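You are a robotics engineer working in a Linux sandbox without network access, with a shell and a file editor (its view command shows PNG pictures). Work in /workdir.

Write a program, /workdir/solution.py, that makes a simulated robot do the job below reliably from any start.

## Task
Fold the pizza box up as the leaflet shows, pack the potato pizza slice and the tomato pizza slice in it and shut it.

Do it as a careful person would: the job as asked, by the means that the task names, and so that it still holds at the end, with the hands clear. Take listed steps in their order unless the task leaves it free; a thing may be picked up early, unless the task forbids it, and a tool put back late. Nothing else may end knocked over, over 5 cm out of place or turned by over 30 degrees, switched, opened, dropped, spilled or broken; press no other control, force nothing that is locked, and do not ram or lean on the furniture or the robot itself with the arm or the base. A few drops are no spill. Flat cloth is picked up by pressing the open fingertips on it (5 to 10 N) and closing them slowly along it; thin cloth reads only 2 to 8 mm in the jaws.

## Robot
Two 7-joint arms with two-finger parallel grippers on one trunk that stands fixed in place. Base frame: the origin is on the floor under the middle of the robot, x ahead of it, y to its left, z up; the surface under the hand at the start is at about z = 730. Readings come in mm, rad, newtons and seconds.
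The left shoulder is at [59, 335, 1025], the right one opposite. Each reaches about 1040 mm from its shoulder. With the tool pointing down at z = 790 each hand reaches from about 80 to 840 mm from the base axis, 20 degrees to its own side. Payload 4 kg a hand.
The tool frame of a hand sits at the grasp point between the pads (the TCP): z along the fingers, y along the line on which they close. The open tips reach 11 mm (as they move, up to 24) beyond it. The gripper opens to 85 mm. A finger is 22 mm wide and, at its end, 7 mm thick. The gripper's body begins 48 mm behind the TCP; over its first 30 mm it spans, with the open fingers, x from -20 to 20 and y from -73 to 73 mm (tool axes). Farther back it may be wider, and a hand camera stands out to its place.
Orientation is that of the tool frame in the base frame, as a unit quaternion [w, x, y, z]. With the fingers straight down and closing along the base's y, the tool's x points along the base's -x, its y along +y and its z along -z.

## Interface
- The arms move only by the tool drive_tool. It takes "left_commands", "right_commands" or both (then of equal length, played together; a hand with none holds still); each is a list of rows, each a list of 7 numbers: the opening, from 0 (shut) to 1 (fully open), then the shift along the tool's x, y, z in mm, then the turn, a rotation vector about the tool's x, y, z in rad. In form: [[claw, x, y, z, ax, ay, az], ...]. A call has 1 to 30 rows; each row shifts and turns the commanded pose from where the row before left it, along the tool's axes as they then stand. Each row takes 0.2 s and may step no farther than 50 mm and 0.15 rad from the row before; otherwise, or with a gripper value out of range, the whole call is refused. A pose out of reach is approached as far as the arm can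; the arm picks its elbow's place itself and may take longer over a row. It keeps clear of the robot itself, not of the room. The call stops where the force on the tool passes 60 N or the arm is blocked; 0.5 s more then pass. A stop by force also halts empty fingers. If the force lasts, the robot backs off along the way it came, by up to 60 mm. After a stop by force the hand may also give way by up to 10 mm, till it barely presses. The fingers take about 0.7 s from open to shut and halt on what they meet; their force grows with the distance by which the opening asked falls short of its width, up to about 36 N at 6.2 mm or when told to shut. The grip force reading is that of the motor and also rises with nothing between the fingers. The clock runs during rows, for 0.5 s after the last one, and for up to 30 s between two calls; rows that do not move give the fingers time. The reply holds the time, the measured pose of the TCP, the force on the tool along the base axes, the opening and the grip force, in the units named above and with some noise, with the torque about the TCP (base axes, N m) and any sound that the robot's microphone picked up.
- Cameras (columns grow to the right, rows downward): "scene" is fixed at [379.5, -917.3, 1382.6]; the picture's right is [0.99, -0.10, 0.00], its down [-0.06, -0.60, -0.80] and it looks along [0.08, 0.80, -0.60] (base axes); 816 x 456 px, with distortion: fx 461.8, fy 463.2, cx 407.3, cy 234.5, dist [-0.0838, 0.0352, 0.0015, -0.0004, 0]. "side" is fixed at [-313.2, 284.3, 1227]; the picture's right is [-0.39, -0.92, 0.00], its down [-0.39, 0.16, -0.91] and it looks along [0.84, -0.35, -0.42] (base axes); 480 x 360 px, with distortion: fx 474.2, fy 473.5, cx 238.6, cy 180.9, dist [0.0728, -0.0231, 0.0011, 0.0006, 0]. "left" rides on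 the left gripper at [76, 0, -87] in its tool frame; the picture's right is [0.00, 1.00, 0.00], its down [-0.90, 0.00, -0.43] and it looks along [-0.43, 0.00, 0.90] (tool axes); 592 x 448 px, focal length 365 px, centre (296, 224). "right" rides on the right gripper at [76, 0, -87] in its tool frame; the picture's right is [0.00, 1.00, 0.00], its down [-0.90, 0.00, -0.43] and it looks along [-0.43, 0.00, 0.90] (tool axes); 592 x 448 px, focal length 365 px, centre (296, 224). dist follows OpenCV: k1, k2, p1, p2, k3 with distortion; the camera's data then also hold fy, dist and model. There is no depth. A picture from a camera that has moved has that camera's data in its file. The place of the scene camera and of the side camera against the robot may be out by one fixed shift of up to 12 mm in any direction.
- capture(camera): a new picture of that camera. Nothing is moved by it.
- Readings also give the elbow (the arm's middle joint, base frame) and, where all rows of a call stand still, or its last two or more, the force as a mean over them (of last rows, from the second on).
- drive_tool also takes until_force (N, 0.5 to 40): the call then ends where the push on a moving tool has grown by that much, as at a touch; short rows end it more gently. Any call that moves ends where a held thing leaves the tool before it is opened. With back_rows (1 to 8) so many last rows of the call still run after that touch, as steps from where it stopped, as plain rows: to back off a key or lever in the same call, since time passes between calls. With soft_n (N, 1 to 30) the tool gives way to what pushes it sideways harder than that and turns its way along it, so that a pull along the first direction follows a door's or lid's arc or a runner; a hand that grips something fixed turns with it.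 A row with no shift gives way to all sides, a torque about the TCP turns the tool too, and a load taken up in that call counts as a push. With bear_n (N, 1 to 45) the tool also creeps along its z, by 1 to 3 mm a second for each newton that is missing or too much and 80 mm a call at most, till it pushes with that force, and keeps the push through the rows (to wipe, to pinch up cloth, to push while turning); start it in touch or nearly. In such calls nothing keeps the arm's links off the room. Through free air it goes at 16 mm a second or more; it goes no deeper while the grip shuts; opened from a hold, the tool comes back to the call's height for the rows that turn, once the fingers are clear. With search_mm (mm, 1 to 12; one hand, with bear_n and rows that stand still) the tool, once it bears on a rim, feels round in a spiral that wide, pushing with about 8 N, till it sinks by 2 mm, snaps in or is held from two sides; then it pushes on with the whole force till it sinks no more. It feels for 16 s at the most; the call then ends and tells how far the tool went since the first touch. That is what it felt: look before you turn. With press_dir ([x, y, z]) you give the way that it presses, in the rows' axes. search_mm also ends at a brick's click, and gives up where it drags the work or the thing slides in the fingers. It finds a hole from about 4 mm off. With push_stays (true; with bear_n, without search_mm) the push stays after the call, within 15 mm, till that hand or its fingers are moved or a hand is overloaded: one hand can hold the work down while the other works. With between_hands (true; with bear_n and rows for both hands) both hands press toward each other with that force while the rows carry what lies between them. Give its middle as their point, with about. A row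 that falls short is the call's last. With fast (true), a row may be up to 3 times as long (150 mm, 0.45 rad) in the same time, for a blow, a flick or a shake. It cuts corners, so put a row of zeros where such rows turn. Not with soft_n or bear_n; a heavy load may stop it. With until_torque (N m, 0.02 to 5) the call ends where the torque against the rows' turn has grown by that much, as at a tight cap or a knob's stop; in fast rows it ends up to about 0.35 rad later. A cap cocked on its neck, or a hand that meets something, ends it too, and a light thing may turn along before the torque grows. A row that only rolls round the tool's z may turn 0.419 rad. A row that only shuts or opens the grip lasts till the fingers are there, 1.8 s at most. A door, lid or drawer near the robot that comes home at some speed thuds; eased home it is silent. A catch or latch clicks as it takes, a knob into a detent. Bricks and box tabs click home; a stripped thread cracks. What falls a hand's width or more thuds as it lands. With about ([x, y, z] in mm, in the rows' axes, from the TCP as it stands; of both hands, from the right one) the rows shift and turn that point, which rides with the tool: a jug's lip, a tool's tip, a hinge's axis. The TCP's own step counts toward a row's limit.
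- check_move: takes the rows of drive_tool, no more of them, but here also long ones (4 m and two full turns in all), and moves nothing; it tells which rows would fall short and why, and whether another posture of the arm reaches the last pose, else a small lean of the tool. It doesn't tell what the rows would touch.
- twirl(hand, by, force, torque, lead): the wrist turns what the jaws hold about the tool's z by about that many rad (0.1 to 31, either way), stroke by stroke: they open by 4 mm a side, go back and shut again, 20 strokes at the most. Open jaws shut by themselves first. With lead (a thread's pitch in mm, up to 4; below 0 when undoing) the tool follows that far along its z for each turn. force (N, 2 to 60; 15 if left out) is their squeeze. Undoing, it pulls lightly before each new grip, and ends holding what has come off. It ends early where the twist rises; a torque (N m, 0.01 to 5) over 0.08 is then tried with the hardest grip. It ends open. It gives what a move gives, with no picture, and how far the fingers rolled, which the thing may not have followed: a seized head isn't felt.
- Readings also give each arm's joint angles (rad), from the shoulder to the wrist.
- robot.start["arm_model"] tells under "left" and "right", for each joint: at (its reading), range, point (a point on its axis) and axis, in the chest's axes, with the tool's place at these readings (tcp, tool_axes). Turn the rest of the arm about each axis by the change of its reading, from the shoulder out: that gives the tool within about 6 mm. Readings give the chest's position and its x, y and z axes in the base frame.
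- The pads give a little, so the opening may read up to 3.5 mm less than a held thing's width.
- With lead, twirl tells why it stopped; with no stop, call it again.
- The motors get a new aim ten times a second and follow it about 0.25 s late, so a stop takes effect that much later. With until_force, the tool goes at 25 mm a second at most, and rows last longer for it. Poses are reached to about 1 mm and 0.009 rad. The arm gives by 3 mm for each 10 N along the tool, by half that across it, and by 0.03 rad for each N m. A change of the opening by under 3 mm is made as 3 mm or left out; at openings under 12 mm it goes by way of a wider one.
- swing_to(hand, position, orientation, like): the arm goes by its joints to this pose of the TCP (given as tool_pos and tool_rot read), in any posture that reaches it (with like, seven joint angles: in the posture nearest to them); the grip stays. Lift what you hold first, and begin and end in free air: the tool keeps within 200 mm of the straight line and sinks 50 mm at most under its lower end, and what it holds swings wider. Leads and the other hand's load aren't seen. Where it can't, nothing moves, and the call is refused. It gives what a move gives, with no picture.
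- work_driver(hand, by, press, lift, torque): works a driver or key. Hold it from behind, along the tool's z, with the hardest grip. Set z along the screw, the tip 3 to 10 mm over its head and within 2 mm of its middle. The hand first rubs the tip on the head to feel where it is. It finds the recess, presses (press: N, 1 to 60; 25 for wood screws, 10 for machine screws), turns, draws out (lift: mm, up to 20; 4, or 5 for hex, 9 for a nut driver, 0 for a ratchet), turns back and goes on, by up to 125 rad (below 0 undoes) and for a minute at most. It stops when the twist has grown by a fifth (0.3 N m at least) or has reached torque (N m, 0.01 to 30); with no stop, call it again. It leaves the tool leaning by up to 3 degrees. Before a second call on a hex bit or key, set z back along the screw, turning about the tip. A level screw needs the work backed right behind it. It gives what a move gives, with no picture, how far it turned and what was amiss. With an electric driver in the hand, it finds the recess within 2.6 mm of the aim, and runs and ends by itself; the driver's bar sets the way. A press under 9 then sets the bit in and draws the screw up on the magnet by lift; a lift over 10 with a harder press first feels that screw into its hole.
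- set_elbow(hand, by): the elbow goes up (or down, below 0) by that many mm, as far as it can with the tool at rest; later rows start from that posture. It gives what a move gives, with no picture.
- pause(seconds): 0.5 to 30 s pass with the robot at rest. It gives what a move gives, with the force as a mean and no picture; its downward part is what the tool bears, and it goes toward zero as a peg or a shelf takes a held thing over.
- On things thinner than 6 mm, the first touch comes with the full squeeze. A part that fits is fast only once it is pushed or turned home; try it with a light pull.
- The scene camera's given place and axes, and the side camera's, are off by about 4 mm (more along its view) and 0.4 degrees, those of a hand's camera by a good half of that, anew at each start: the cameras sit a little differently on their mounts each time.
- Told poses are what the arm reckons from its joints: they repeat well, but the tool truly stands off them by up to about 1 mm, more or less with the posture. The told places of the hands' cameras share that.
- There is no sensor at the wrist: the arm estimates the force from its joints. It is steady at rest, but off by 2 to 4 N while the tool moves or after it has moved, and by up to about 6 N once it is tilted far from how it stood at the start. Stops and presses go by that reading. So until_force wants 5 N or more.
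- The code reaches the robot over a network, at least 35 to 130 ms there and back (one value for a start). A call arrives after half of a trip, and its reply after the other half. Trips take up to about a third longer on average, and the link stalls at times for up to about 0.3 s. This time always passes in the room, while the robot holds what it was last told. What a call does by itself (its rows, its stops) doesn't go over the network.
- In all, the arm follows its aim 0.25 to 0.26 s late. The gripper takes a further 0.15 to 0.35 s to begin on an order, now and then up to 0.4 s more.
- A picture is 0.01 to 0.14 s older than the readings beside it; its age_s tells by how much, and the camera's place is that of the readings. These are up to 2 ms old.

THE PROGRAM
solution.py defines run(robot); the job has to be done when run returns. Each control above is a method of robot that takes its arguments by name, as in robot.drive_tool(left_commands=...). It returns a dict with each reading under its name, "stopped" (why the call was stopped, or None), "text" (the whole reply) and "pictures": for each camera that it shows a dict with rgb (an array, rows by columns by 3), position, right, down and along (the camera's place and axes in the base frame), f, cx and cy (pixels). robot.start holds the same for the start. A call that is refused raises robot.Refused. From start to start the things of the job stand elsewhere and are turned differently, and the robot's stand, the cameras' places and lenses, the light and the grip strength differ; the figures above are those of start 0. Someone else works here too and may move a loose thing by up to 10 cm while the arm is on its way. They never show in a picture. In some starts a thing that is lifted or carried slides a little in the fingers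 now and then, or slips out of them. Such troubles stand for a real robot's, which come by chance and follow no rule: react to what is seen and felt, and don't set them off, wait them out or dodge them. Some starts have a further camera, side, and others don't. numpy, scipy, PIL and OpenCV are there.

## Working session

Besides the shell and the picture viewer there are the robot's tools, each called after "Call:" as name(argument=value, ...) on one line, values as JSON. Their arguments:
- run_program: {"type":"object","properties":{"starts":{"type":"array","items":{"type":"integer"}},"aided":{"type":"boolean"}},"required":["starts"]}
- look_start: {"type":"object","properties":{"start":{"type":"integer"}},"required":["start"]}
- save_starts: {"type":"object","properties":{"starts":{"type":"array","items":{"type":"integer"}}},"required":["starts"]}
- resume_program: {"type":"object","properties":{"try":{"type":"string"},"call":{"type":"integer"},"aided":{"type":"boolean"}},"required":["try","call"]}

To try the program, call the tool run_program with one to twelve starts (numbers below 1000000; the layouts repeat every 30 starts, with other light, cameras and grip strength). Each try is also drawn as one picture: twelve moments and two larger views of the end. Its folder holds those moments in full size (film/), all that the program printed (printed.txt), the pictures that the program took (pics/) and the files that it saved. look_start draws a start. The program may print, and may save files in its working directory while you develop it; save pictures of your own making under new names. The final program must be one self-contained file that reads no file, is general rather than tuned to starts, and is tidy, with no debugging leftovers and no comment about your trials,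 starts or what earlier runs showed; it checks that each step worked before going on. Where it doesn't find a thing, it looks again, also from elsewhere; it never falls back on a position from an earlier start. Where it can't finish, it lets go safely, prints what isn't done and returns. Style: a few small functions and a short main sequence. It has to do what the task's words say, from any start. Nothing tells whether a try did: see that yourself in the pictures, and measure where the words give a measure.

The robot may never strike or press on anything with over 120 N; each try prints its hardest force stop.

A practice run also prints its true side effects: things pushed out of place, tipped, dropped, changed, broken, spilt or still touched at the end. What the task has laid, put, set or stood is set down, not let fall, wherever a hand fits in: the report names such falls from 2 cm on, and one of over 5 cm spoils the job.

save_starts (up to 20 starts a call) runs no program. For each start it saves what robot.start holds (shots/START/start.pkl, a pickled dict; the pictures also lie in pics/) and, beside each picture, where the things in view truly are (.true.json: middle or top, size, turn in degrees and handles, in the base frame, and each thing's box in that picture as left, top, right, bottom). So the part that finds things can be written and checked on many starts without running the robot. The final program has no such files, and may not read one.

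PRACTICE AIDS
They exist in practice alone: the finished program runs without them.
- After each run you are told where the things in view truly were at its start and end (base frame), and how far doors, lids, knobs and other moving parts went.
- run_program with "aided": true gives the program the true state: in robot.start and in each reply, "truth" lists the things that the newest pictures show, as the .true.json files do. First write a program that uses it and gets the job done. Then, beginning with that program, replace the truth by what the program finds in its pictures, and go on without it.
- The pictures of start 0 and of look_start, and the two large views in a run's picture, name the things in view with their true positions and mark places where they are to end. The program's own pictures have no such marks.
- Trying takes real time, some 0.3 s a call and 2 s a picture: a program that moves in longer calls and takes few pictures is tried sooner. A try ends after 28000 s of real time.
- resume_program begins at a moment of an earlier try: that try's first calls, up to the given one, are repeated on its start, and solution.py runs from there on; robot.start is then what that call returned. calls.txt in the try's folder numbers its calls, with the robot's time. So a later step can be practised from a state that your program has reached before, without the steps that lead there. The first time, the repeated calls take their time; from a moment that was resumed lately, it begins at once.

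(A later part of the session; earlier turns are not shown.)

```bash
cd /workdir && cat src/a_base.py src/c_motion.py
```

```text
"""Fold the pizza box, pack both slices and shut it.

Lengths are in mm and angles in degrees. The box frame lies on the table under the
middle of the box's floor: y points from the front wall to the lid, z points up.
"""
import re
from contextlib import suppress
from functools import partial
from itertools import chain

import cv2
import numpy as np
from scipy.spatial.transform import Rotation

TABLE = 730.0
L, R = "left", "right"
END = {L: -1, R: 1}  # the end of the box, as a sign of its y, at which each hand works
OTHER = {L: R, R: L}
X, Y, Z = np.eye(3)


class Trouble(Exception):
    """A step did not work and could not be put right."""


class Blocked(Trouble):
    """A move was stopped on its way."""


# ---------------------------------------------------------------- geometry

def vec(*values):
    return np.array(values, float)


def cs(angle):
    return vec(np.cos(np.radians(angle)), np.sin(np.radians(angle)))


def turn(axis, angle):
    return Rotation.from_rotvec(np.radians(angle) * np.asarray(axis, float)).as_matrix()


def wrap(angle, period=360.0):
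    return (angle + period / 2) % period - period / 2


def pointing(z, x):
    """Tool axes with the fingers along z and the camera's side toward x."""
    z = z / np.linalg.norm(z)
    y = np.cross(z, x)
    y /= np.linalg.norm(y)
    return np.column_stack([np.cross(y, z), y, z])


def upright(azimuth, to_y=0.0, to_x=0.0):
    """Fingers down with the camera toward azimuth, then the wrist leant toward +y and +x."""
    return turn(Y, to_x) @ turn(X, -to_y) @ pointing(-Z, vec(*cs(azimuth), 0))


def azimuth_of(axes):
    """The azimuth of tool axes, once they are set upright by the shortest turn."""
    return np.degrees(np.arctan2(axes[1, 0] + axes[0, 1], axes[0, 0] - axes[1, 1]))


def leant(hand, angle=0.0):
    """Fingers down, with camera and wrist toward the hand's own end of the box."""
    return upright(90 * END[hand], END[hand] * angle)


def tip_reach(width):
    """How far the fingertips stand beyond the TCP at this opening."""
    return np.sqrt(57.5 ** 2 - (width / 2 - 5.7) ** 2) - 33.7


# ---------------------------------------------------------------- the box's model

CARD = 2.6


def both_halves(half):
    return half + [(-x, y) for x, y in reversed(half)]


def blank_panels():
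    """name: (parent, a point of the crease, outward direction, outline), all in the flat blank."""
    panels = {
        "floor": (None, (0, 0), (1, 0), both_halves([(86.5, -91.5), (86.5, 91.5)])),
        "front": ("floor", (0, -91.5), (0, -1), both_halves([(88.5, -91.5), (88.5, -141.5)])),
        "top": ("front", (0, -141.5), (0, -1), both_halves([(88.5, -141.5), (88.5, -148)])),
        "inner": ("top", (0, -148), (0, -1), both_halves(
            [(84, -148), (80.7, -195.8), (64, -195.8), (62, -198.8), (33, -198.8), (31, -195.8)])),
        "back": ("floor", (0, 91.5), (0, 1), both_halves([(88.5, 91.5), (88.5, 142)])),
        "lid": ("back", (0, 142), (0, 1), both_halves([(83, 142), (83, 315)])),
        "flap": ("lid", (0, 315), (0, 1), both_halves([(77.7, 315), (65.6, 357)])),
    }
    for sx in (1, -1):
        def mirrored(outline, sy=1):
            return [(sx * x, sy * y) for x, y in outline]
        panels["side", sx] = ("floor", (sx * 86.5, 0), (sx, 0), mirrored(
            [(86.5, -88.3), (136.5, -88.3), (136.5, 88.3), (86.5, 88.3)]))
        panels["wing", sx] = ("lid", (sx * 82, 0), (sx, 0), mirrored(
            [(82, 147), (96, 152.5), (111, 170), (124, 194), (124, 292), (82, 309)]))
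        for sy in (1, -1):
            panels["ear", sx, sy] = (("side", sx), (0, sy * 88.3), (0, sy), mirrored(
                [(89.7, 88.3), (134.7, 88.3), (134.7, 126), (124.5, 147), (89.7, 147)], sy))
    return panels


PANELS = blank_panels()


class Box:
    """Where the box lies and how far each of its creases is folded."""

    def __init__(self, x, y, yaw):
        self.state = {"x": x, "y": y, "yaw": yaw, **dict.fromkeys(PANELS, 0.0)}

    def __getitem__(self, key):
        return self.state[key]

    def changed(self, changes):
        other = Box(0, 0, 0)
        other.state = {**self.state, **changes}
        return other

    def moved(self, x, y, yaw):
        return self.changed({"x": x, "y": y, "yaw": yaw})

    def place(self):
        return vec(self["x"], self["y"], self["yaw"])

    def frame(self):
        return vec(self["x"], self["y"], TABLE), turn(Z, self["yaw"])

    def at(self, tip, axes, width=0.0, offset=(0, 0, 0)):
        """The waypoint that puts the fingertips, shifted by offset (tool axes), at a box point."""
        origin, frame = self.frame()
        axes = frame @ axes
        return origin + frame @ vec(*tip) - axes @ (vec(*offset) + tip_reach(width) * Z), axes, width

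    def placements(self):
        """For each panel the (shift, rotation) that takes its flat points into the base frame."""
        origin, axes = self.frame()
        placed = {None: (origin + CARD / 2 * Z, axes)}
        for name, (parent, point, outward, _) in PANELS.items():
            shift, axes = placed[parent]
            folded = axes @ turn(np.cross(vec(*outward, 0), Z), self[name])
            placed[name] = (shift + (axes - folded) @ vec(*point, 0), folded)
        return placed

    def outlines(self):
        placed = self.placements()
        return {name: placed[name][0] + np.array(panel[3]) @ placed[name][1][:, :2].T
                for name, panel in PANELS.items()}


# ---------------------------------------------------------------- motion

GIVE = 0.5  # mm that an arm yields for each newton


def rows_between(start, end, step):
    """The rows of a straight move between two waypoints (TCP, tool axes, opening)."""
    (position, axes, _), (target, target_axes, width) = start, end
    spin = Rotation.from_matrix(axes.T @ target_axes).as_rotvec()
    count = int(max(np.linalg.norm(target - position) / step, np.linalg.norm(spin) / 0.14)) + 1
    shift, spin = (target - position) / count @ axes, spin / count
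    return [[float(value) for value in
             (width / 85, *Rotation.from_rotvec(-i * spin).apply(shift), *spin)]
            for i in range(count)]


class Hands:
    """Both arms, with the waypoints that they were last sent to and their cameras' mounts."""

    def __init__(self, robot):
        self.robot, self.reading = robot, dict(robot.start)
        self.mount = {hand: np.zeros(8) for hand in END}
        self.aim = {hand: (*self.pose(hand), min(85.0, self.width(hand))) for hand in END}
        self.pressing, self.heard = set(), ""

    def pose(self, hand):
        w, x, y, z = self.reading[hand + "_tool_rot"]
        return (vec(*self.reading[hand + "_tool_pos"]) + vec(*self.mount[hand][6:], 0),
                Rotation.from_quat([x, y, z, w]).as_matrix())

    def width(self, hand):
        return self.reading[hand + "_grip_width"]

    def grip(self, hand):
        return self.reading[hand + "_gripper_force"]

    def force(self, hand):
        return vec(*self.reading[hand + "_contact_force"])

    def lag(self, hand):
        """How far the hand is held back from where it was sent."""
        return self.pose(hand)[0] - self.aim[hand][0]

    def check_arrived(self, hand, what):
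        if np.linalg.norm(self.lag(hand)) > 16:
            raise Blocked(what)

    def note(self, reply):
        self.reading.update(reply)
        self.heard += "".join(re.findall("heard.*", reply["text"]))

    def sync(self, hand, loaded=False):
        """Take the hand's aim from its measured pose."""
        position, axes = self.pose(hand)
        if loaded and np.linalg.norm(self.force(hand)) > 7:
            position = position - GIVE * self.force(hand)
        self.aim[hand] = (position, axes, self.aim[hand][2])

    def play(self, rows):
        """Play both hands' rows together; the number of the row at which they ended early, or 0."""
        self.pressing -= set(rows)
        count = max(map(len, rows.values()))
        rows = {hand: own + [own[-1][:1] + [0.0] * 6] * (count - len(own))
                for hand, own in rows.items()}
        for first in range(0, count, 30):
            self.note(self.robot.drive_tool(
                **{hand + "_commands": own[first:first + 30] for hand, own in rows.items()}))
            if self.reading["stopped"] or "out of reach" in self.reading["text"]:
                row = re.search(r"row (\d+)", self.reading["text"])
                return first + (int(row.group(1)) if row else 1)
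        return 0

    def move(self, paths, step=40.0, carrying=False):
        """Lead the hands through their waypoints; one that is out of reach is left out."""
        for _ in range(8):
            rows, ends = {hand: [] for hand in paths}, {hand: [] for hand in paths}
            for hand, path in paths.items():
                for waypoint in path:
                    rows[hand] += rows_between(self.aim[hand], waypoint, step)
                    ends[hand].append(len(rows[hand]))
                    self.aim[hand] = waypoint
            row = self.play(rows)
            if not row:
                return
            held = {hand: [self.aim[hand]] for hand in END if hand not in self.pressing}
            for hand in held:
                self.sync(hand, loaded=True)
            reason, text = self.reading["stopped"], self.reading["text"]
            if reason and (carrying or "left the tool" not in reason):
                raise Blocked(reason)
            for hand, path in paths.items():
                held[hand] = [point for point, end in zip(path, ends[hand]) if end >= row] or path[-1:]
                if hand + " hand out of reach" in text:
                    held[hand] = held[hand][1:] or [self.aim[hand]]
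            paths = held
        raise Blocked("the hands do not get through")

    def travel(self, paths, step=40.0):
        """A move that ends in free air."""
        self.move(paths, step)
        for hand in paths:
            self.sync(hand)

    def press(self, hand, force, shift=(0, 0, 0)):
        """Bear down with the shut fingers, and go on doing so until this hand is moved."""
        axes = self.aim[hand][1]
        rows = [[0.0] * 7] * 4 + [[0.0, *(vec(*shift) @ axes).tolist(), 0.0, 0.0, 0.0]] + [[0.0] * 7] * 2
        self.note(self.robot.drive_tool(**{hand + "_commands": rows}, bear_n=force, push_stays=True,
                                        press_dir=(-Z @ axes).tolist()))
        self.sync(hand, loaded=True)
        self.pressing.add(hand)

    def wait(self, seconds):
        self.note(self.robot.pause(seconds=seconds))

    def look(self, hand):
        picture = self.robot.capture(camera=hand)["pictures"][hand]
        return View(picture, self.mount[hand], self.width(hand))
```

```bash
cd /workdir && cat src/d_steps.py
```

```text
# ---------------------------------------------------------------- folding

def anchor(hands, box, hand, y, lean=30, force=26, brace=(0, 0, 0)):
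    """Hold the floor down with one hand's shut fingers, leant away from the other hand.

    brace is a shift that sets the arm against the push that is to come.
    """
    def at(up):
        return box.at((0, y, up), leant(hand, lean))

    hands.travel({hand: [at(90), at(13)]})
    hands.move({hand: [at(2)]}, 5)
    hands.press(hand, force, box.frame()[1] @ brace)


def edge_finger(box, hinge, outward, azimuth):
    """Waypoints for the side of the shut fingers, by its distance out from a hinge and its height."""
    axes = upright(azimuth)
    return lambda out, up: box.at(vec(*hinge, 0) + out * outward + up * Z, axes, 0, -11 * outward @ axes)


def pry(hands, hand, finger, length, force, angles):
    """Press the fingers on a flat panel's edge with this force and lift the edge by friction."""
    outward = finger(1, 0)[0] - finger(0, 0)[0]
    idle = hands.force(hand)
    preload = 0.6 * force
    hands.move({hand: [finger(length + 8, -1.5)] * 3 + [finger(length - preload, -1.5)]}, 4.5)
    hands.move({hand: [finger(length - preload, 2.5)]}, 2.5)
    preload += np.clip(GIVE * (force - (hands.force(hand) - idle) @ outward), -2, 0.25 * force)
    hands.move({hand: [finger(*((length - preload * min(1, 1.5 - angle / 60)) * cs(angle) + (0, 1)))
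                       for angle in angles]}, 12)


def lift_wall(hands, hand, finger, length):
    """Give a short flat panel a first bend, so that its edge stays off the table."""
    hands.travel({hand: [finger(length + 10, 80), finger(length + 10, 4)]})
    pry(hands, hand, finger, length, 22, (3, 3, *range(6, 43, 3), 47, 52, 57))
    hands.travel({hand: [finger(length - 4, 28), finger(length + 14, 22)]}, 15)


def push_over(hands, hand, finger, length, top):
    """Push a bent panel over with a finger; it springs back to a good half of top."""
    def arc(angles, radius, drop):
        return [finger(*(radius * cs(angle) - (0, drop))) for angle in angles]

    hands.travel({hand: [finger(length + 14, 22)]})
    hands.move({hand: [finger(length + 12, 1), finger(length + 1, 1)]
                + arc((16, 24, 32, 42, 55), length - 5, 5)
                + arc((70, 85, 100, 115, 130, 142) + (top,) * 4, length - 10, 2)}, 15)
    hands.travel({hand: arc((130, 100, 75), length - 6, 0)
                  + [finger(30, 45), finger(30, 100)]}, 25)


def raise_side(hands, box, sx):
    """Pry a side up in line with the anchoring hand, then push it over beside that hand."""
    hand = L if sx > 0 else R
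    azimuths = (180,) if hand == L else (180, 270, 0)
    in_line, beside = (edge_finger(box, (sx * 86.5, y * END[hand]), sx * X, azimuths[-1])
                       for y in (-25, 25))
    anchor(hands, box, OTHER[hand], -25 * END[hand], 35, 40, 7 * sx * X)
    hands.travel({hand: [box.at((sx * 140, 25 * END[hand], 150), upright(azimuth))
                         for azimuth in azimuths]})
    if box["side", sx] < 9:
        lift_wall(hands, hand, in_line, 50)
    push_over(hands, hand, beside, 50, 148)


def fold_ears(hands, box, hand):
    """Sweep ears round with a finger, then squeeze each against its side to set the crease."""
    sy = END[hand]
    anchor(hands, box, OTHER[hand], -30 * sy)
    for sx in (sx for sx in (1, -1) if box["ear", sx, sy] < 55):
        def at(out, along, width=0, up=23):
            return box.at((sx * (86.5 + out), sy * (88.3 + along), up),
                          upright(90 * sy, 10 * sy, -sx * max(out, 0) / 4), width)

        hands.travel({hand: [at(40, 38, 0, 85), at(40, 38)]})
        hands.move({hand: [at(10, 40), at(-8, 38), at(-22, 30), at(-20, 24, 25), at(-10, 18, 50),
                           at(-7, 12, 60), at(-7, -28, 60), at(-7, -28, 60)]
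                    + [at(-7, -28, 16)] * 10}, 12)
        hands.travel({hand: [at(-7, -28, 60)] * 4 + [at(-7, -5, 60, 35), at(-7, 10, 60, 80)]}, 20)


def crease_inner_wall(hands, box):
    """Bend the inner wall up, which gives the fingers a hold on the front wall."""
    def on_top(up, along=0):
        return box.at((0, -146 + along, up), leant(R, 42), 0, (11, 0, 0))

    finger = edge_finger(box, (0, -148), -Y, 270)
    hands.travel({L: [finger(90, 170)]})
    if box["inner"] < 9:
        hands.travel({R: [on_top(110, 40), on_top(70), on_top(8)]})
        hands.move({R: [on_top(-1)]}, 4.5)
        hands.press(R, 36, box.frame()[1] @ (0, -4, 0))
        lift_wall(hands, L, finger, 47.8)
        hands.travel({R: [on_top(20, 10), on_top(90, 40)]})
    anchor(hands, box, R, 35)
    push_over(hands, L, finger, 47.8, 153)


def front_finger(box, point, width, lean):
    """The left hand's outer fingertip at a point given outward and up from the front crease."""
    return box.at((0, -91.5 - point[0], point[1]), upright(0, -lean), width, (0, width / 2, 0))


def behind_front(angle, radius=43):
    return vec(0, CARD / 2) + radius * cs(angle) + CARD / 2 * cs(angle - 90)


def raise_front_wall(hands, box):
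    """Wedge a finger under the front wall and bring the wall upright between the open jaws."""
    def at(point, width, lean):
        return front_finger(box, point, width, lean)

    hands.travel({L: [box.at((0, -170, 170), upright(azimuth)) for azimuth in (180, 90)]
                  + [at((95, 110), 60, 10), at((95, 35), 60, 35)]})
    anchor(hands, box, R, 35)
    if box["front"] < 15:
        hands.travel({L: [at((80, 20), 60, 40), at((66, 6), 60, 40)]}, 25)
        hands.move({L: [at(54 * cs(6), 60, 40)]}, 5)
        hands.move({L: [at(54 * cs(angle), 61, 40) for angle in (12, 18, 25, 32, 40, 50, 60, 68)]
                    + [at(56 * cs(angle), 65, 40) for angle in (50, 35)]}, 15)
    hands.move({L: [at((68, 25), 70, 40), at((56, 12), 70, 40)]
                + [at(behind_front(angle), width, lean) for angle, width, lean in (
                    (20, 70, 42), (32, 70, 46), (45, 68, 50), (55, 66, 52), (68, 65, 53),
                    (82, 65, 53), (84, 42, 53), (84, 42, 53), (84, 42, 53), (84, 42, 53))]}, 15)


def roll_inner_wall(hands, box):
    """Roll the inner wall down over the ears, while the right hand holds the sides upright."""
    def jaws(front, outer_radius, inner, inner_radius):
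        outer = behind_front(front + 4, outer_radius)
        gap = outer - (behind_front(inner, inner_radius) + 56.5 * cs(front))
        return front_finger(box, outer, np.hypot(*gap), np.degrees(np.arctan2(-gap[1], gap[0])))

    def on_ears(width, up):
        return box.at((0, 90, up), leant(R), width)

    hands.move({L: [jaws(80, 43, 160, 37)] + [jaws(80, 43, 176, 37)] * 3}, 15)
    hands.move({R: [box.at((0, 36, 12), leant(R, 30))]}, 4)
    hands.travel({R: [box.at((0, 45, 70), leant(R, 20))] + [on_ears(85, 80)] * 3 + [on_ears(85, 68)]})
    hands.move({R: [on_ears(*stage) for stage in (
        (85, 60), (82, 56), (76, 52), (70, 48), (66, 44), (66, 38), (66, 32))]})
    hands.move({L: [jaws(80, 43, angle, 37) for angle in (180, 180, 192, 192)]
                + [jaws(82, 40, 202, 36)] * 2 + [jaws(82, 37, 214, 35)] * 2
                + [front_finger(box, point, width, 0) for point, width in (
                    ((5, 32), 26), ((4, 28), 20), ((2, 24), 12), ((2, 24), 12))]}, 15)
    hands.check_arrived(L, "the inner wall is caught")


def seat_tabs(hands, box):
    """Squeeze the double wall together and press on its top until the tabs click home."""
    def astride(inward, up, width, lean=15):
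        return box.at((0, -91.5 + inward, up), upright(0, 0, lean), width)

    def on_top(up, along=-87):
        return box.at((-50, along, up), upright(90, 10, -30))

    hands.heard = ""
    hands.move({L: [astride(6, 30, 20, 0)] * 3 + [astride(8, 22, 20, 5), astride(8, 14, 20)]}, 5)
    hands.move({L: [astride(4, 14, 0)] * 7 + [astride(4, 14, 18)] * 4 + [astride(4, 9, 18)] * 2
                + [astride(3.5, 9, 0)] * 7})
    hands.travel({R: [box.at((0, 90, 80), leant(R), 66), on_top(90, 20), on_top(85), on_top(68)]}, 25)
    for up, width in ((54, 0), (46, 0), (39, 0), (39, 8), *((37, 0), (37, 8)) * 3,
                      (52, 0), (52, 9), (44, 9), (36, 9), *((36, 0), (36, 7)) * 2):
        if "click" not in hands.heard:
            hands.move({L: [astride(3.5, 9, width)] * 6, R: [on_top(up)]}, 2)
    hands.move({L: [astride(3.5, 9, 70)] * 6})
    hands.travel({R: [on_top(90), box.at((-20, 60, 150), leant(R, 10))]}, 20)
    hands.travel({L: [astride(3.5, 100, 70, 5)]})


def on_lid(back, lid, along, off=0.0):
    """A point along the lid from its crease and off its inner face, as (y, z) of the box."""
    return (vec(91.5, CARD / 2) + 50.5 * cs(back) + along * cs(back + lid)
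            + off * cs(back + lid + 90))


def raise_back_wall(hands, box):
    """Pry the lid up, take it by its flap and swing the back wall up against the ears."""
    def under(point, width):
        return box.at((0, 142 + point[0], point[1]), upright(180, 50), width, (0, width / 2, 0))

    def swung(angle, width=0, radius=238):
        return box.at((0, *(vec(91.5, CARD / 2) + radius * cs(angle))),
                      upright(180, np.clip(84 - angle, -16, 45)), width, (0, width / 2, 0))

    finger = edge_finger(box, (0, 142), Y, 90)
    hands.travel({R: [finger(225, 200)]})
    anchor(hands, box, L, 25, 33)
    if box["back"] + box["lid"] < 7:
        hands.travel({R: [finger(225, 4)]})
        pry(hands, R, finger, 215, 7.5, (0.5, 1, 2, 4, *range(7, 46, 3)))
        hands.travel({R: [finger(*(213 * cs(35))), finger(*(222 * cs(25))), finger(240, 90)]}, 25)
    hands.travel({R: [box.at((0, 380, 130), upright(135, 25), 85), under((250, 60), 85),
                      under((225, 10), 85)]}, 25)
    hands.move({R: [under((195, 10), 85)] + [under(193 * cs(angle), 85) for angle in (10, 18, 26, 32)]
                + [under(193 * cs(32), width) for width in (70, 56, 42, 28, 14) + (0,) * 6]}, 25)
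    if hands.width(R) > 1:
        hands.move({R: [swung(angle) for angle in (30, *range(40, 101, 10), 106) + (110,) * 12]}, 20)
        hands.move({R: [swung(100), swung(98, 40), swung(95, 80)]
                    + [swung(angle, 80) for angle in (95, 85, 75, 65, 55)]}, 30)
    hands.travel({R: [swung(55, 80, 310)]}, 30)


def fold_wing(hands, box, sx):
    """Pinch a wing from the lid's free end, twist it far over and let the crease settle."""
    along, normal = (vec(0, *cs(box["back"] + box["lid"] + angle)) for angle in (0, 90))
    crease = vec(sx * 82, *on_lid(box["back"], box["lid"], 134))
    start = box["wing", sx]

    def at(angle, width, away=0):
        radial = cs(angle) @ [sx * X, normal]
        wrist = cs(22) @ [along, radial]
        return box.at(crease + 31 * radial + away * wrist, pointing(-wrist, radial), width)

    hands.travel({R: [box.at((0, 250, 330), upright(azimuth), 70) for azimuth in (180, 270)]
                  + [at(75, 70, 90), at(max(start, 30), 70, 48), at(start, 70, 38)]})
    anchor(hands, box, L, 40, 33, 24)
    hands.move({R: [at(start, 70)] + [at(start, 0)] * 7}, 25)
    hands.move({R: [at(angle, 0) for angle in np.linspace(start, 148, 21)]})
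    hands.wait(10)
    hands.move({R: [at(angle, 0) for angle in np.linspace(148, 88, 9)] + [at(88, 30)] * 4})
    hands.travel({R: [at(88, 30, 110)]})


def fold_flap(hands, box):
    """Pinch the flap and twist it over, the lid giving way so that the wrist stays in reach."""
    def at(angle, width, radius=14, give=0.0):
        back, lid = box["back"] - 18 * give, box["lid"] - 6 * give
        point = on_lid(back, lid, 173) + radius * cs(back + lid + angle)
        return box.at((0, *point), upright(180, 90 - back - lid - angle), width)

    start = box["flap"]
    hands.travel({R: [box.at((0, 260, 330), upright(135), 70), at(start, 70, 80)]})
    anchor(hands, box, L, 0, 33, 18)
    hands.move({R: [at(start, 70)] + [at(start, 0)] * 7}, 25)
    hands.move({R: [at(start + (110 - start) * part, 0, give=part) for part in np.linspace(0, 1, 13)]
                + [at(110, 0, give=1)] * 10})
    hands.move({R: [at(angle, 0, give=0.3) for angle in (95, 80, 60)] + [at(60, 40, give=0.3)] * 4})
    hands.travel({R: [at(60, 40, 100, 0.3)]})


def pusher(box, point, lean, width=0):
    """The right hand's front fingertip at a point (y, z) of the box."""
    return box.at((0, *point), upright(180, lean), width, (0, -max(width / 2, 6.5), 0))


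def straddle(box, lid):
    """The right hand with one finger on the lid and the other behind the back wall."""
    point = on_lid(90, lid, 60, -CARD / 2)
    gap = vec(93.5, 29) - point
    return pusher(box, point, np.degrees(np.arctan2(-gap[1], gap[0])), np.hypot(*gap))


def rake(box, *point):
    """The inner edge of the left hand's parted fingertips at a point (y, z) of the box."""
    return box.at((0, *point), leant(L, 25), 40, (-11, 0, 0))


def lower_lid(hands, box):
    """Push the lid forward with the right hand while the left keeps the box from sliding."""
    push = partial(pusher, box)
    start = box["back"], box["lid"], 160
    hands.travel({L: [rake(box, -105, 110), rake(box, -105, 42)],
                  R: [box.at((0, 310, 300), upright(135)), push((320, 190), 25),
                      push(on_lid(*start, -30), 35)]})
    hands.move({L: [rake(box, -93.5, 42)], R: [push(on_lid(*start, -8), 35)]}, 15)
    stages = (45, 20, 160), (60, 24, 150), (75, 28, 130), (85, 35, 100), (88, 48, 75), (90, 60, 60)
    hands.move({R: [push(on_lid(*stage, -CARD / 2), 35) for stage in stages]}, 10)
    hands.check_arrived(R, "the lid is caught")
    point = on_lid(*stages[-1], -CARD / 2)
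    hands.move({R: [push(point, 25, width) for width in (0, 20, 40, 60, 80)]
                + [push(point, 35, 80), push(point, 44, 80), straddle(box, 60)]})
    hands.move({R: [straddle(box, 66)]}, 5)


def tuck_flap(hands, box):
    """The left hand steers the flap in behind the front wall as the right brings the lid down."""
    def lid_angle():
        (position, axes), width = hands.pose(R), hands.width(R)
        origin, frame = box.frame()
        _, y, z = (position + axes @ (0, -width / 2, tip_reach(width)) - origin) @ frame
        return np.degrees(np.arctan2(91.5 - y, z - 53.1))

    def on_flap(lid, flap):
        heading = 90 + lid + flap
        return rake(box, *(on_lid(90, lid, 173) + 24 * cs(heading) + CARD / 2 * cs(heading - 90)))

    hands.travel({L: [rake(box, -128, 45), rake(box, -128, 145)]})
    hands.move({L: [on_flap(lid_angle(), flap) for flap in np.linspace(box["flap"] - 15, 108, 6)]}, 8)
    for aim in range(69, 97, 3):
        if lid_angle() < 82:
            hands.move({L: [on_flap(min(lid_angle() + 3, 79), 108)], R: [straddle(box, aim)]}, 15)
    hands.travel({L: [rake(box, -125, 64), rake(box, -125, 115)]}, 15)


def shut_lid(hands, box):
    """Bring the lid down with its flap inside, unless it is so already, and press it home."""
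    if box["lid"] < 68:
        lower_lid(hands, box)
        tuck_flap(hands, box)
    hands.travel({L: [rake(box, -55, 125), rake(box, -55, 80)]})
    hands.move({L: [rake(box, -55, 55)]}, 3)
    if box["lid"] < 68:
        hands.travel({R: [pusher(box, (32, 75), 25, 80), pusher(box, (50, 150), 25, 80)]}, 15)
    hands.travel({L: [rake(box, -55, 66), rake(box, -55, 130)]}, 12)
```

```bash
cd /workdir && cat src/e_slices.py src/f_main.py
```

```text
# ---------------------------------------------------------------- seeing the slices

SLICE = vec(130, 52)
TOPPING = vec(116, 48)
ON_TABLE, ON_BOARD = 22.0, 34.0  # heights of a slice's topping
FINE = 2.0
PATCH = 80.0
SURE = 0.36  # the least score that counts as a match of a slice's pattern


def grid(middle, top, radius, heading=0.0):
    """A square grid of base-frame points at this height over the table."""
    steps = np.arange(-radius, radius + 1, FINE)
    offsets = np.dstack(np.meshgrid(steps, steps, [0.0], indexing="ij"))
    return vec(*middle, TABLE + top) + offsets @ turn(Z, heading).T


def oblong(size):
    return (np.abs(grid((0, 0), 0, PATCH)[..., :2]) <= size / 2).all(axis=2)


def sauce(view, points):
    return sample((view.red > 2.0).astype(np.float32), view.project(points))


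def potato(view, points):
    """One for pale yellow, minus one for the darker board round it."""
    dim = view.green < 0.65 * cv2.dilate(view.green, np.ones((25, 25)))
    pale = (view.red > 0.3) & (view.red < 1.3) & (view.blue < 0) & ~dim
    board = (view.red > 1.3) | (dim & (view.red > 0.3))
    return sample(pale - board.astype(np.float32), view.project(points))


def detail(view, points):
    """The fine pattern of light and dark, whatever the lighting."""
    scale = view.focal / max(view.camera()[0][2] - points[0, 0, 2], 50)
    shade = sample(cv2.GaussianBlur(view.shade, (0, 0), scale), view.project(points))
    return np.tanh((shade - cv2.GaussianBlur(shade, (0, 0), 2.5)) / 0.06)


def from_above(views, feature, points):
    clear = [sample(view.clear.astype(np.float32), view.project(points)) for view in views]
    return (sum(part * feature(view, points) for part, view in zip(clear, views))
            / np.maximum(sum(clear), 1))


def match(views, feature, stencil, middle, radius, tops=(ON_BOARD,)):
    """The best score of a stencil near middle, and its place as (x, y, top, heading)."""
    best = (-np.inf, None)
    for top in tops:
        points = grid(middle, top, radius)
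        image = from_above(views, feature, points)
        for heading in range(0, 360, 3):
            turned = cv2.warpAffine(stencil, cv2.getRotationMatrix2D((PATCH / FINE,) * 2, heading, 1),
                                    stencil.shape)
            score = cv2.filter2D(image, -1, turned, borderType=cv2.BORDER_CONSTANT)
            cell = np.unravel_index(score.argmax(), score.shape)
            if score[cell] > best[0]:
                best = (score[cell], vec(*points[cell][:2], top, heading))
    return best


class Slice:
    """A slice, found on the board by its colour and known by its pattern from then on."""

    def __init__(self, views, colour, middle, radius):
        inside, band = oblong(TOPPING), oblong(TOPPING + 20) & ~oblong(TOPPING)
        stencil = inside / inside.sum() - band / band.sum()
        middle = match(views, colour, stencil, middle, radius)[1][:2]
        (self.score, self.place), view = max(
            ((match([view], colour, stencil, middle, 90), view) for view in views),
            key=lambda found: found[0][0])
        pattern = from_above([view], detail, grid(self.place[:2], ON_BOARD, PATCH, self.place[3]))
        pattern = (pattern - pattern[oblong(SLICE).any(axis=1)].mean(axis=0)) * oblong(SLICE - 2)
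        self.pattern = pattern / (np.sum(pattern ** 2) + 1)

    def find(self, views, radius, tops=np.arange(ON_TABLE, 80, 6)):
        score, place = match(views, detail, self.pattern, self.place[:2], radius, tops)
        if score > SURE:
            self.place = place
        return score > SURE

    def corners(self, box):
        """The corners of its top in the box frame."""
        origin, frame = box.frame()
        outline = np.array([(*(SLICE / 2 * (a, b)), 0) for a in (1, -1) for b in (1, -1)])
        return (outline @ turn(Z, self.place[3]).T + self.place[:3] + TABLE * Z - origin) @ frame


def find_slices(hands, views):
    """The potato slice and the tomato slice, which lie side by side on their board."""
    for views in chain([views], sweeps(hands)):
        red = Slice(views, sauce, (500, 0), 600)
        yellow = Slice(views, potato, red.place[:2], 160)
        if red.score > 0.3 and yellow.score > 0.8:
            return yellow, red
    raise Trouble("the slices are nowhere to be seen")


# ---------------------------------------------------------------- packing

ROOMY = 68.0  # an opening that clears a slice
SNUG = 46.0  # an opening that holds a slice and leaves no dent
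BITE = 13.0  # how far the fingertips reach down a slice's sides
CARRY = 76.0


def over(point, azimuth, up, width):
    """The left hand's fingertips over a point, the wrist leant a little to the camera's side."""
    return Box(*point[:2], azimuth).at((0, 0, up), upright(0, 0, 10), width)


def facing(heading):
    """The azimuth along a slice that keeps the left wrist well inside its range."""
    return 300 + (heading - 300) % 180


def holding(hands):
    return hands.grip(L) > 0.5


def locate(hands, piece):
    """Look for a slice from above where it was last known to be, else all over the table."""
    def from_near():
        hands.travel({L: [over(piece.place, facing(piece.place[3]), 190, ROOMY)]})
        return piece.find([hands.look(L)], 240)

    if not from_near() and not any(piece.find(views, 600, (ON_TABLE, ON_BOARD)) and from_near()
                                   for views in sweeps(hands)):
        raise Trouble("a slice is nowhere to be seen")


def pick(hands, piece):
    """Close in on a slice, see that it is still there, and lift it; whether it is held."""
    expected, azimuth = piece.place, facing(piece.place[3])
    hands.travel({L: [over(expected, azimuth, up, ROOMY) for up in (130, expected[2] + 26)]})
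    if not piece.find([hands.look(L)], 110) or np.linalg.norm((piece.place - expected)[:2]) > 20:
        return False
    piece.place[3] = azimuth + wrap(piece.place[3] - azimuth, 180)
    top, at = piece.place[2], partial(over, piece.place, piece.place[3])
    hands.move({L: [at(top + 12, ROOMY), at(top - BITE, ROOMY)]}, 12)
    for width in SNUG + 7, SNUG + 3.5, SNUG:
        hands.move({L: [at(top - BITE, width)] * 5})
    hands.travel({L: [at(up, SNUG) for up in (top, max(CARRY, top + 10))]}, 15)
    return holding(hands)


def set_down(hands, place):
    """Lower the held slice to a place (x, y, top, heading), let go of it and lift the hand."""
    top, at = place[2], partial(over, place, place[3])
    hands.travel({L: [at(max(CARRY, top + 10), SNUG)]}, 25)
    for up in (top + 5, top - BITE + 5, top - BITE):
        if holding(hands):
            with suppress(Blocked):
                hands.move({L: [at(up, SNUG)]}, 8, carrying=True)
    position, axes, _ = hands.aim[L]
    hands.travel({L: [(position, axes, 57)] * 3 + [at(CARRY, 57), at(130, 57)]}, 20)


def watch(hands, box):
    """The box as the right hand's camera shows it now, or None."""
    views = [hands.look(R)]
    for guess in (lambda: box, lambda: find_box(box, views)):
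        seen = best_fit(guess(), views, [{}])
        if misfit(seen, views) < 0.07:
            return box if np.linalg.norm((seen.place() - box.place()) * (1, 1, 2)) < 8 else seen
    return None


def carry(hands, box, piece, side):
    """Bring the held slice to its half of the box, following the box if it has been moved."""
    for _ in range(3):
        slot, azimuth = placed_points(box.place()[None], [(35 * side, 3)])[0, 0], box["yaw"] + 270
        hands.travel({L: [over(slot, azimuth, CARRY, SNUG)]}, 25)
        seen = watch(hands, box)
        if seen is box:
            piece.place = vec(*slot, CARD + ON_TABLE, azimuth)
            return
        box = seen or box


def lies_in(box, piece, side):
    """Whether a slice lies flat in its half of the box, clear of where the lid's edges go."""
    corners = piece.corners(box) * (side, 1, 1)
    return np.all(corners > (-4, -78, 0)) and np.all(corners < (78, 88, 32))


def pack(hands, box, piece, side):
    for _ in range(6):
        locate(hands, piece)
        if lies_in(box, piece, side):
            return box
        try:
            if pick(hands, piece):
                carry(hands, box, piece, side)
        except Blocked:
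            back_off(hands)
        if holding(hands):
            set_down(hands, piece.place)
        box = inspect(hands, box)
    raise Trouble("a slice does not stay in the box")


# ---------------------------------------------------------------- the job

def back_off(hands):
    """Loosen any pinch and lift both hands straight up."""
    for hand in END:
        position, axes, width = hands.aim[hand]
        if 1 < hands.width(hand) < 30:
            width = hands.width(hand) + 20
        above = vec(*position[:2], max(position[2] + 60, TABLE + 190))
        try:
            hands.travel({hand: [(position, axes, width)] * 3 + [(above, axes, width)]}, 20)
        except Blocked:
            pass


def ensure(hands, box, what, action, done, guesses):
    """Repeat a step until a look at the box shows that it has worked."""
    for _ in range(4):
        if done(box):
            break
        try:
            action(hands, box)
        except Blocked:
            back_off(hands)
        box = inspect(hands, box, guesses)
    if not done(box):
        raise Trouble(what)
    return box


def angles(name, *values):
    return [{name: value} for value in values]


def fold_tray(hands, box):
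    for sx in (1, -1):
        box = ensure(hands, box, "a side is not up", partial(raise_side, sx=sx),
                     lambda box: box["side", sx] > 60, angles(("side", sx), 73, 50, 30, 15, 0))
    for hand in (R, L):
        near, far = (("ear", sx, END[hand]) for sx in (1, -1))
        box = ensure(hands, box, "an ear is not folded in", partial(fold_ears, hand=hand),
                     lambda box: min(box[near], box[far]) >= 55,
                     [{near: a, far: b} for a in (86, 40, 0) for b in (86, 40, 0)])
    box = ensure(hands, box, "the inner wall is not creased", crease_inner_wall,
                 lambda box: box["inner"] > 60, angles("inner", 76, 50, 30, 14, 0))
    locked = {"front": 90, "top": 85, "inner": 95, ("side", 1): 89, ("side", -1): 89}
    return ensure(hands, box, "the front wall is not locked", fold_front,
                  lambda box: box["front"] > 80,
                  [locked] + [{"front": a, "top": b} for a in (8, 30, 52) for b in (0, 30)])


def fold_front(hands, box):
    raise_front_wall(hands, box)
    roll_inner_wall(hands, box)
    seat_tabs(hands, box)


def fold_lid(hands, box):
    box = ensure(hands, box, "the back wall is not raised", raise_back_wall,
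                 lambda box: box["back"] > 25,
                 [{"back": a, "lid": b, "flap": 0} for a, b in ((38, 16), (22, 16), (5, 12), (0, 0))])
    for sx in (-1, 1):
        box = ensure(hands, box, "a wing of the lid is not folded", partial(fold_wing, sx=sx),
                     lambda box: box["wing", sx] > 83,
                     [{("wing", sx): a, "flap": b} for a in (87, 70, 35, 0) for b in (-20, -5)])
    return ensure(hands, box, "the lid's flap is not folded", fold_flap,
                  lambda box: box["flap"] > 42,
                  [{"flap": a, "back": b, "lid": 15} for a in (59, 30, -5) for b in (27, 38)])


def shut(hands, box):
    closed = {"back": 90, "lid": 91, "flap": 92, ("wing", 1): 89, ("wing", -1): 89}
    return ensure(hands, box, "the lid does not stay shut", shut_lid,
                  lambda box: box["back"] + box["lid"] > 171,
                  [closed, {"back": 86, "lid": 78, "flap": -6}]
                  + [{"back": a, "lid": b} for a, b in ((88, 75), (60, 50), (45, 35), (32, 16))])


def run(robot):
    hands = Hands(robot)
    todo = ["fold the tray", "fold the lid", "pack the potato slice", "pack the tomato slice",
            "shut the box"]
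    try:
        box, views = survey(hands)
        free = table_map(views)[0] | footprint(box, 10)
        slices = find_slices(hands, views)
        box = fold_tray(hands, calibrate(hands, make_room(hands, box, free, TRAY_STAGE)))
        todo.pop(0)
        box = fold_lid(hands, make_room(hands, box, free, LID_STAGE))
        todo.pop(0)
        for piece, side in zip(slices, (1, -1)):
            box = pack(hands, box, piece, side)
            todo.pop(0)
        shut(hands, box)
    except (Trouble, robot.Refused) as trouble:
        back_off(hands)
        print(f"Stopped: {trouble}. Not done: {', '.join(todo)}.")
```

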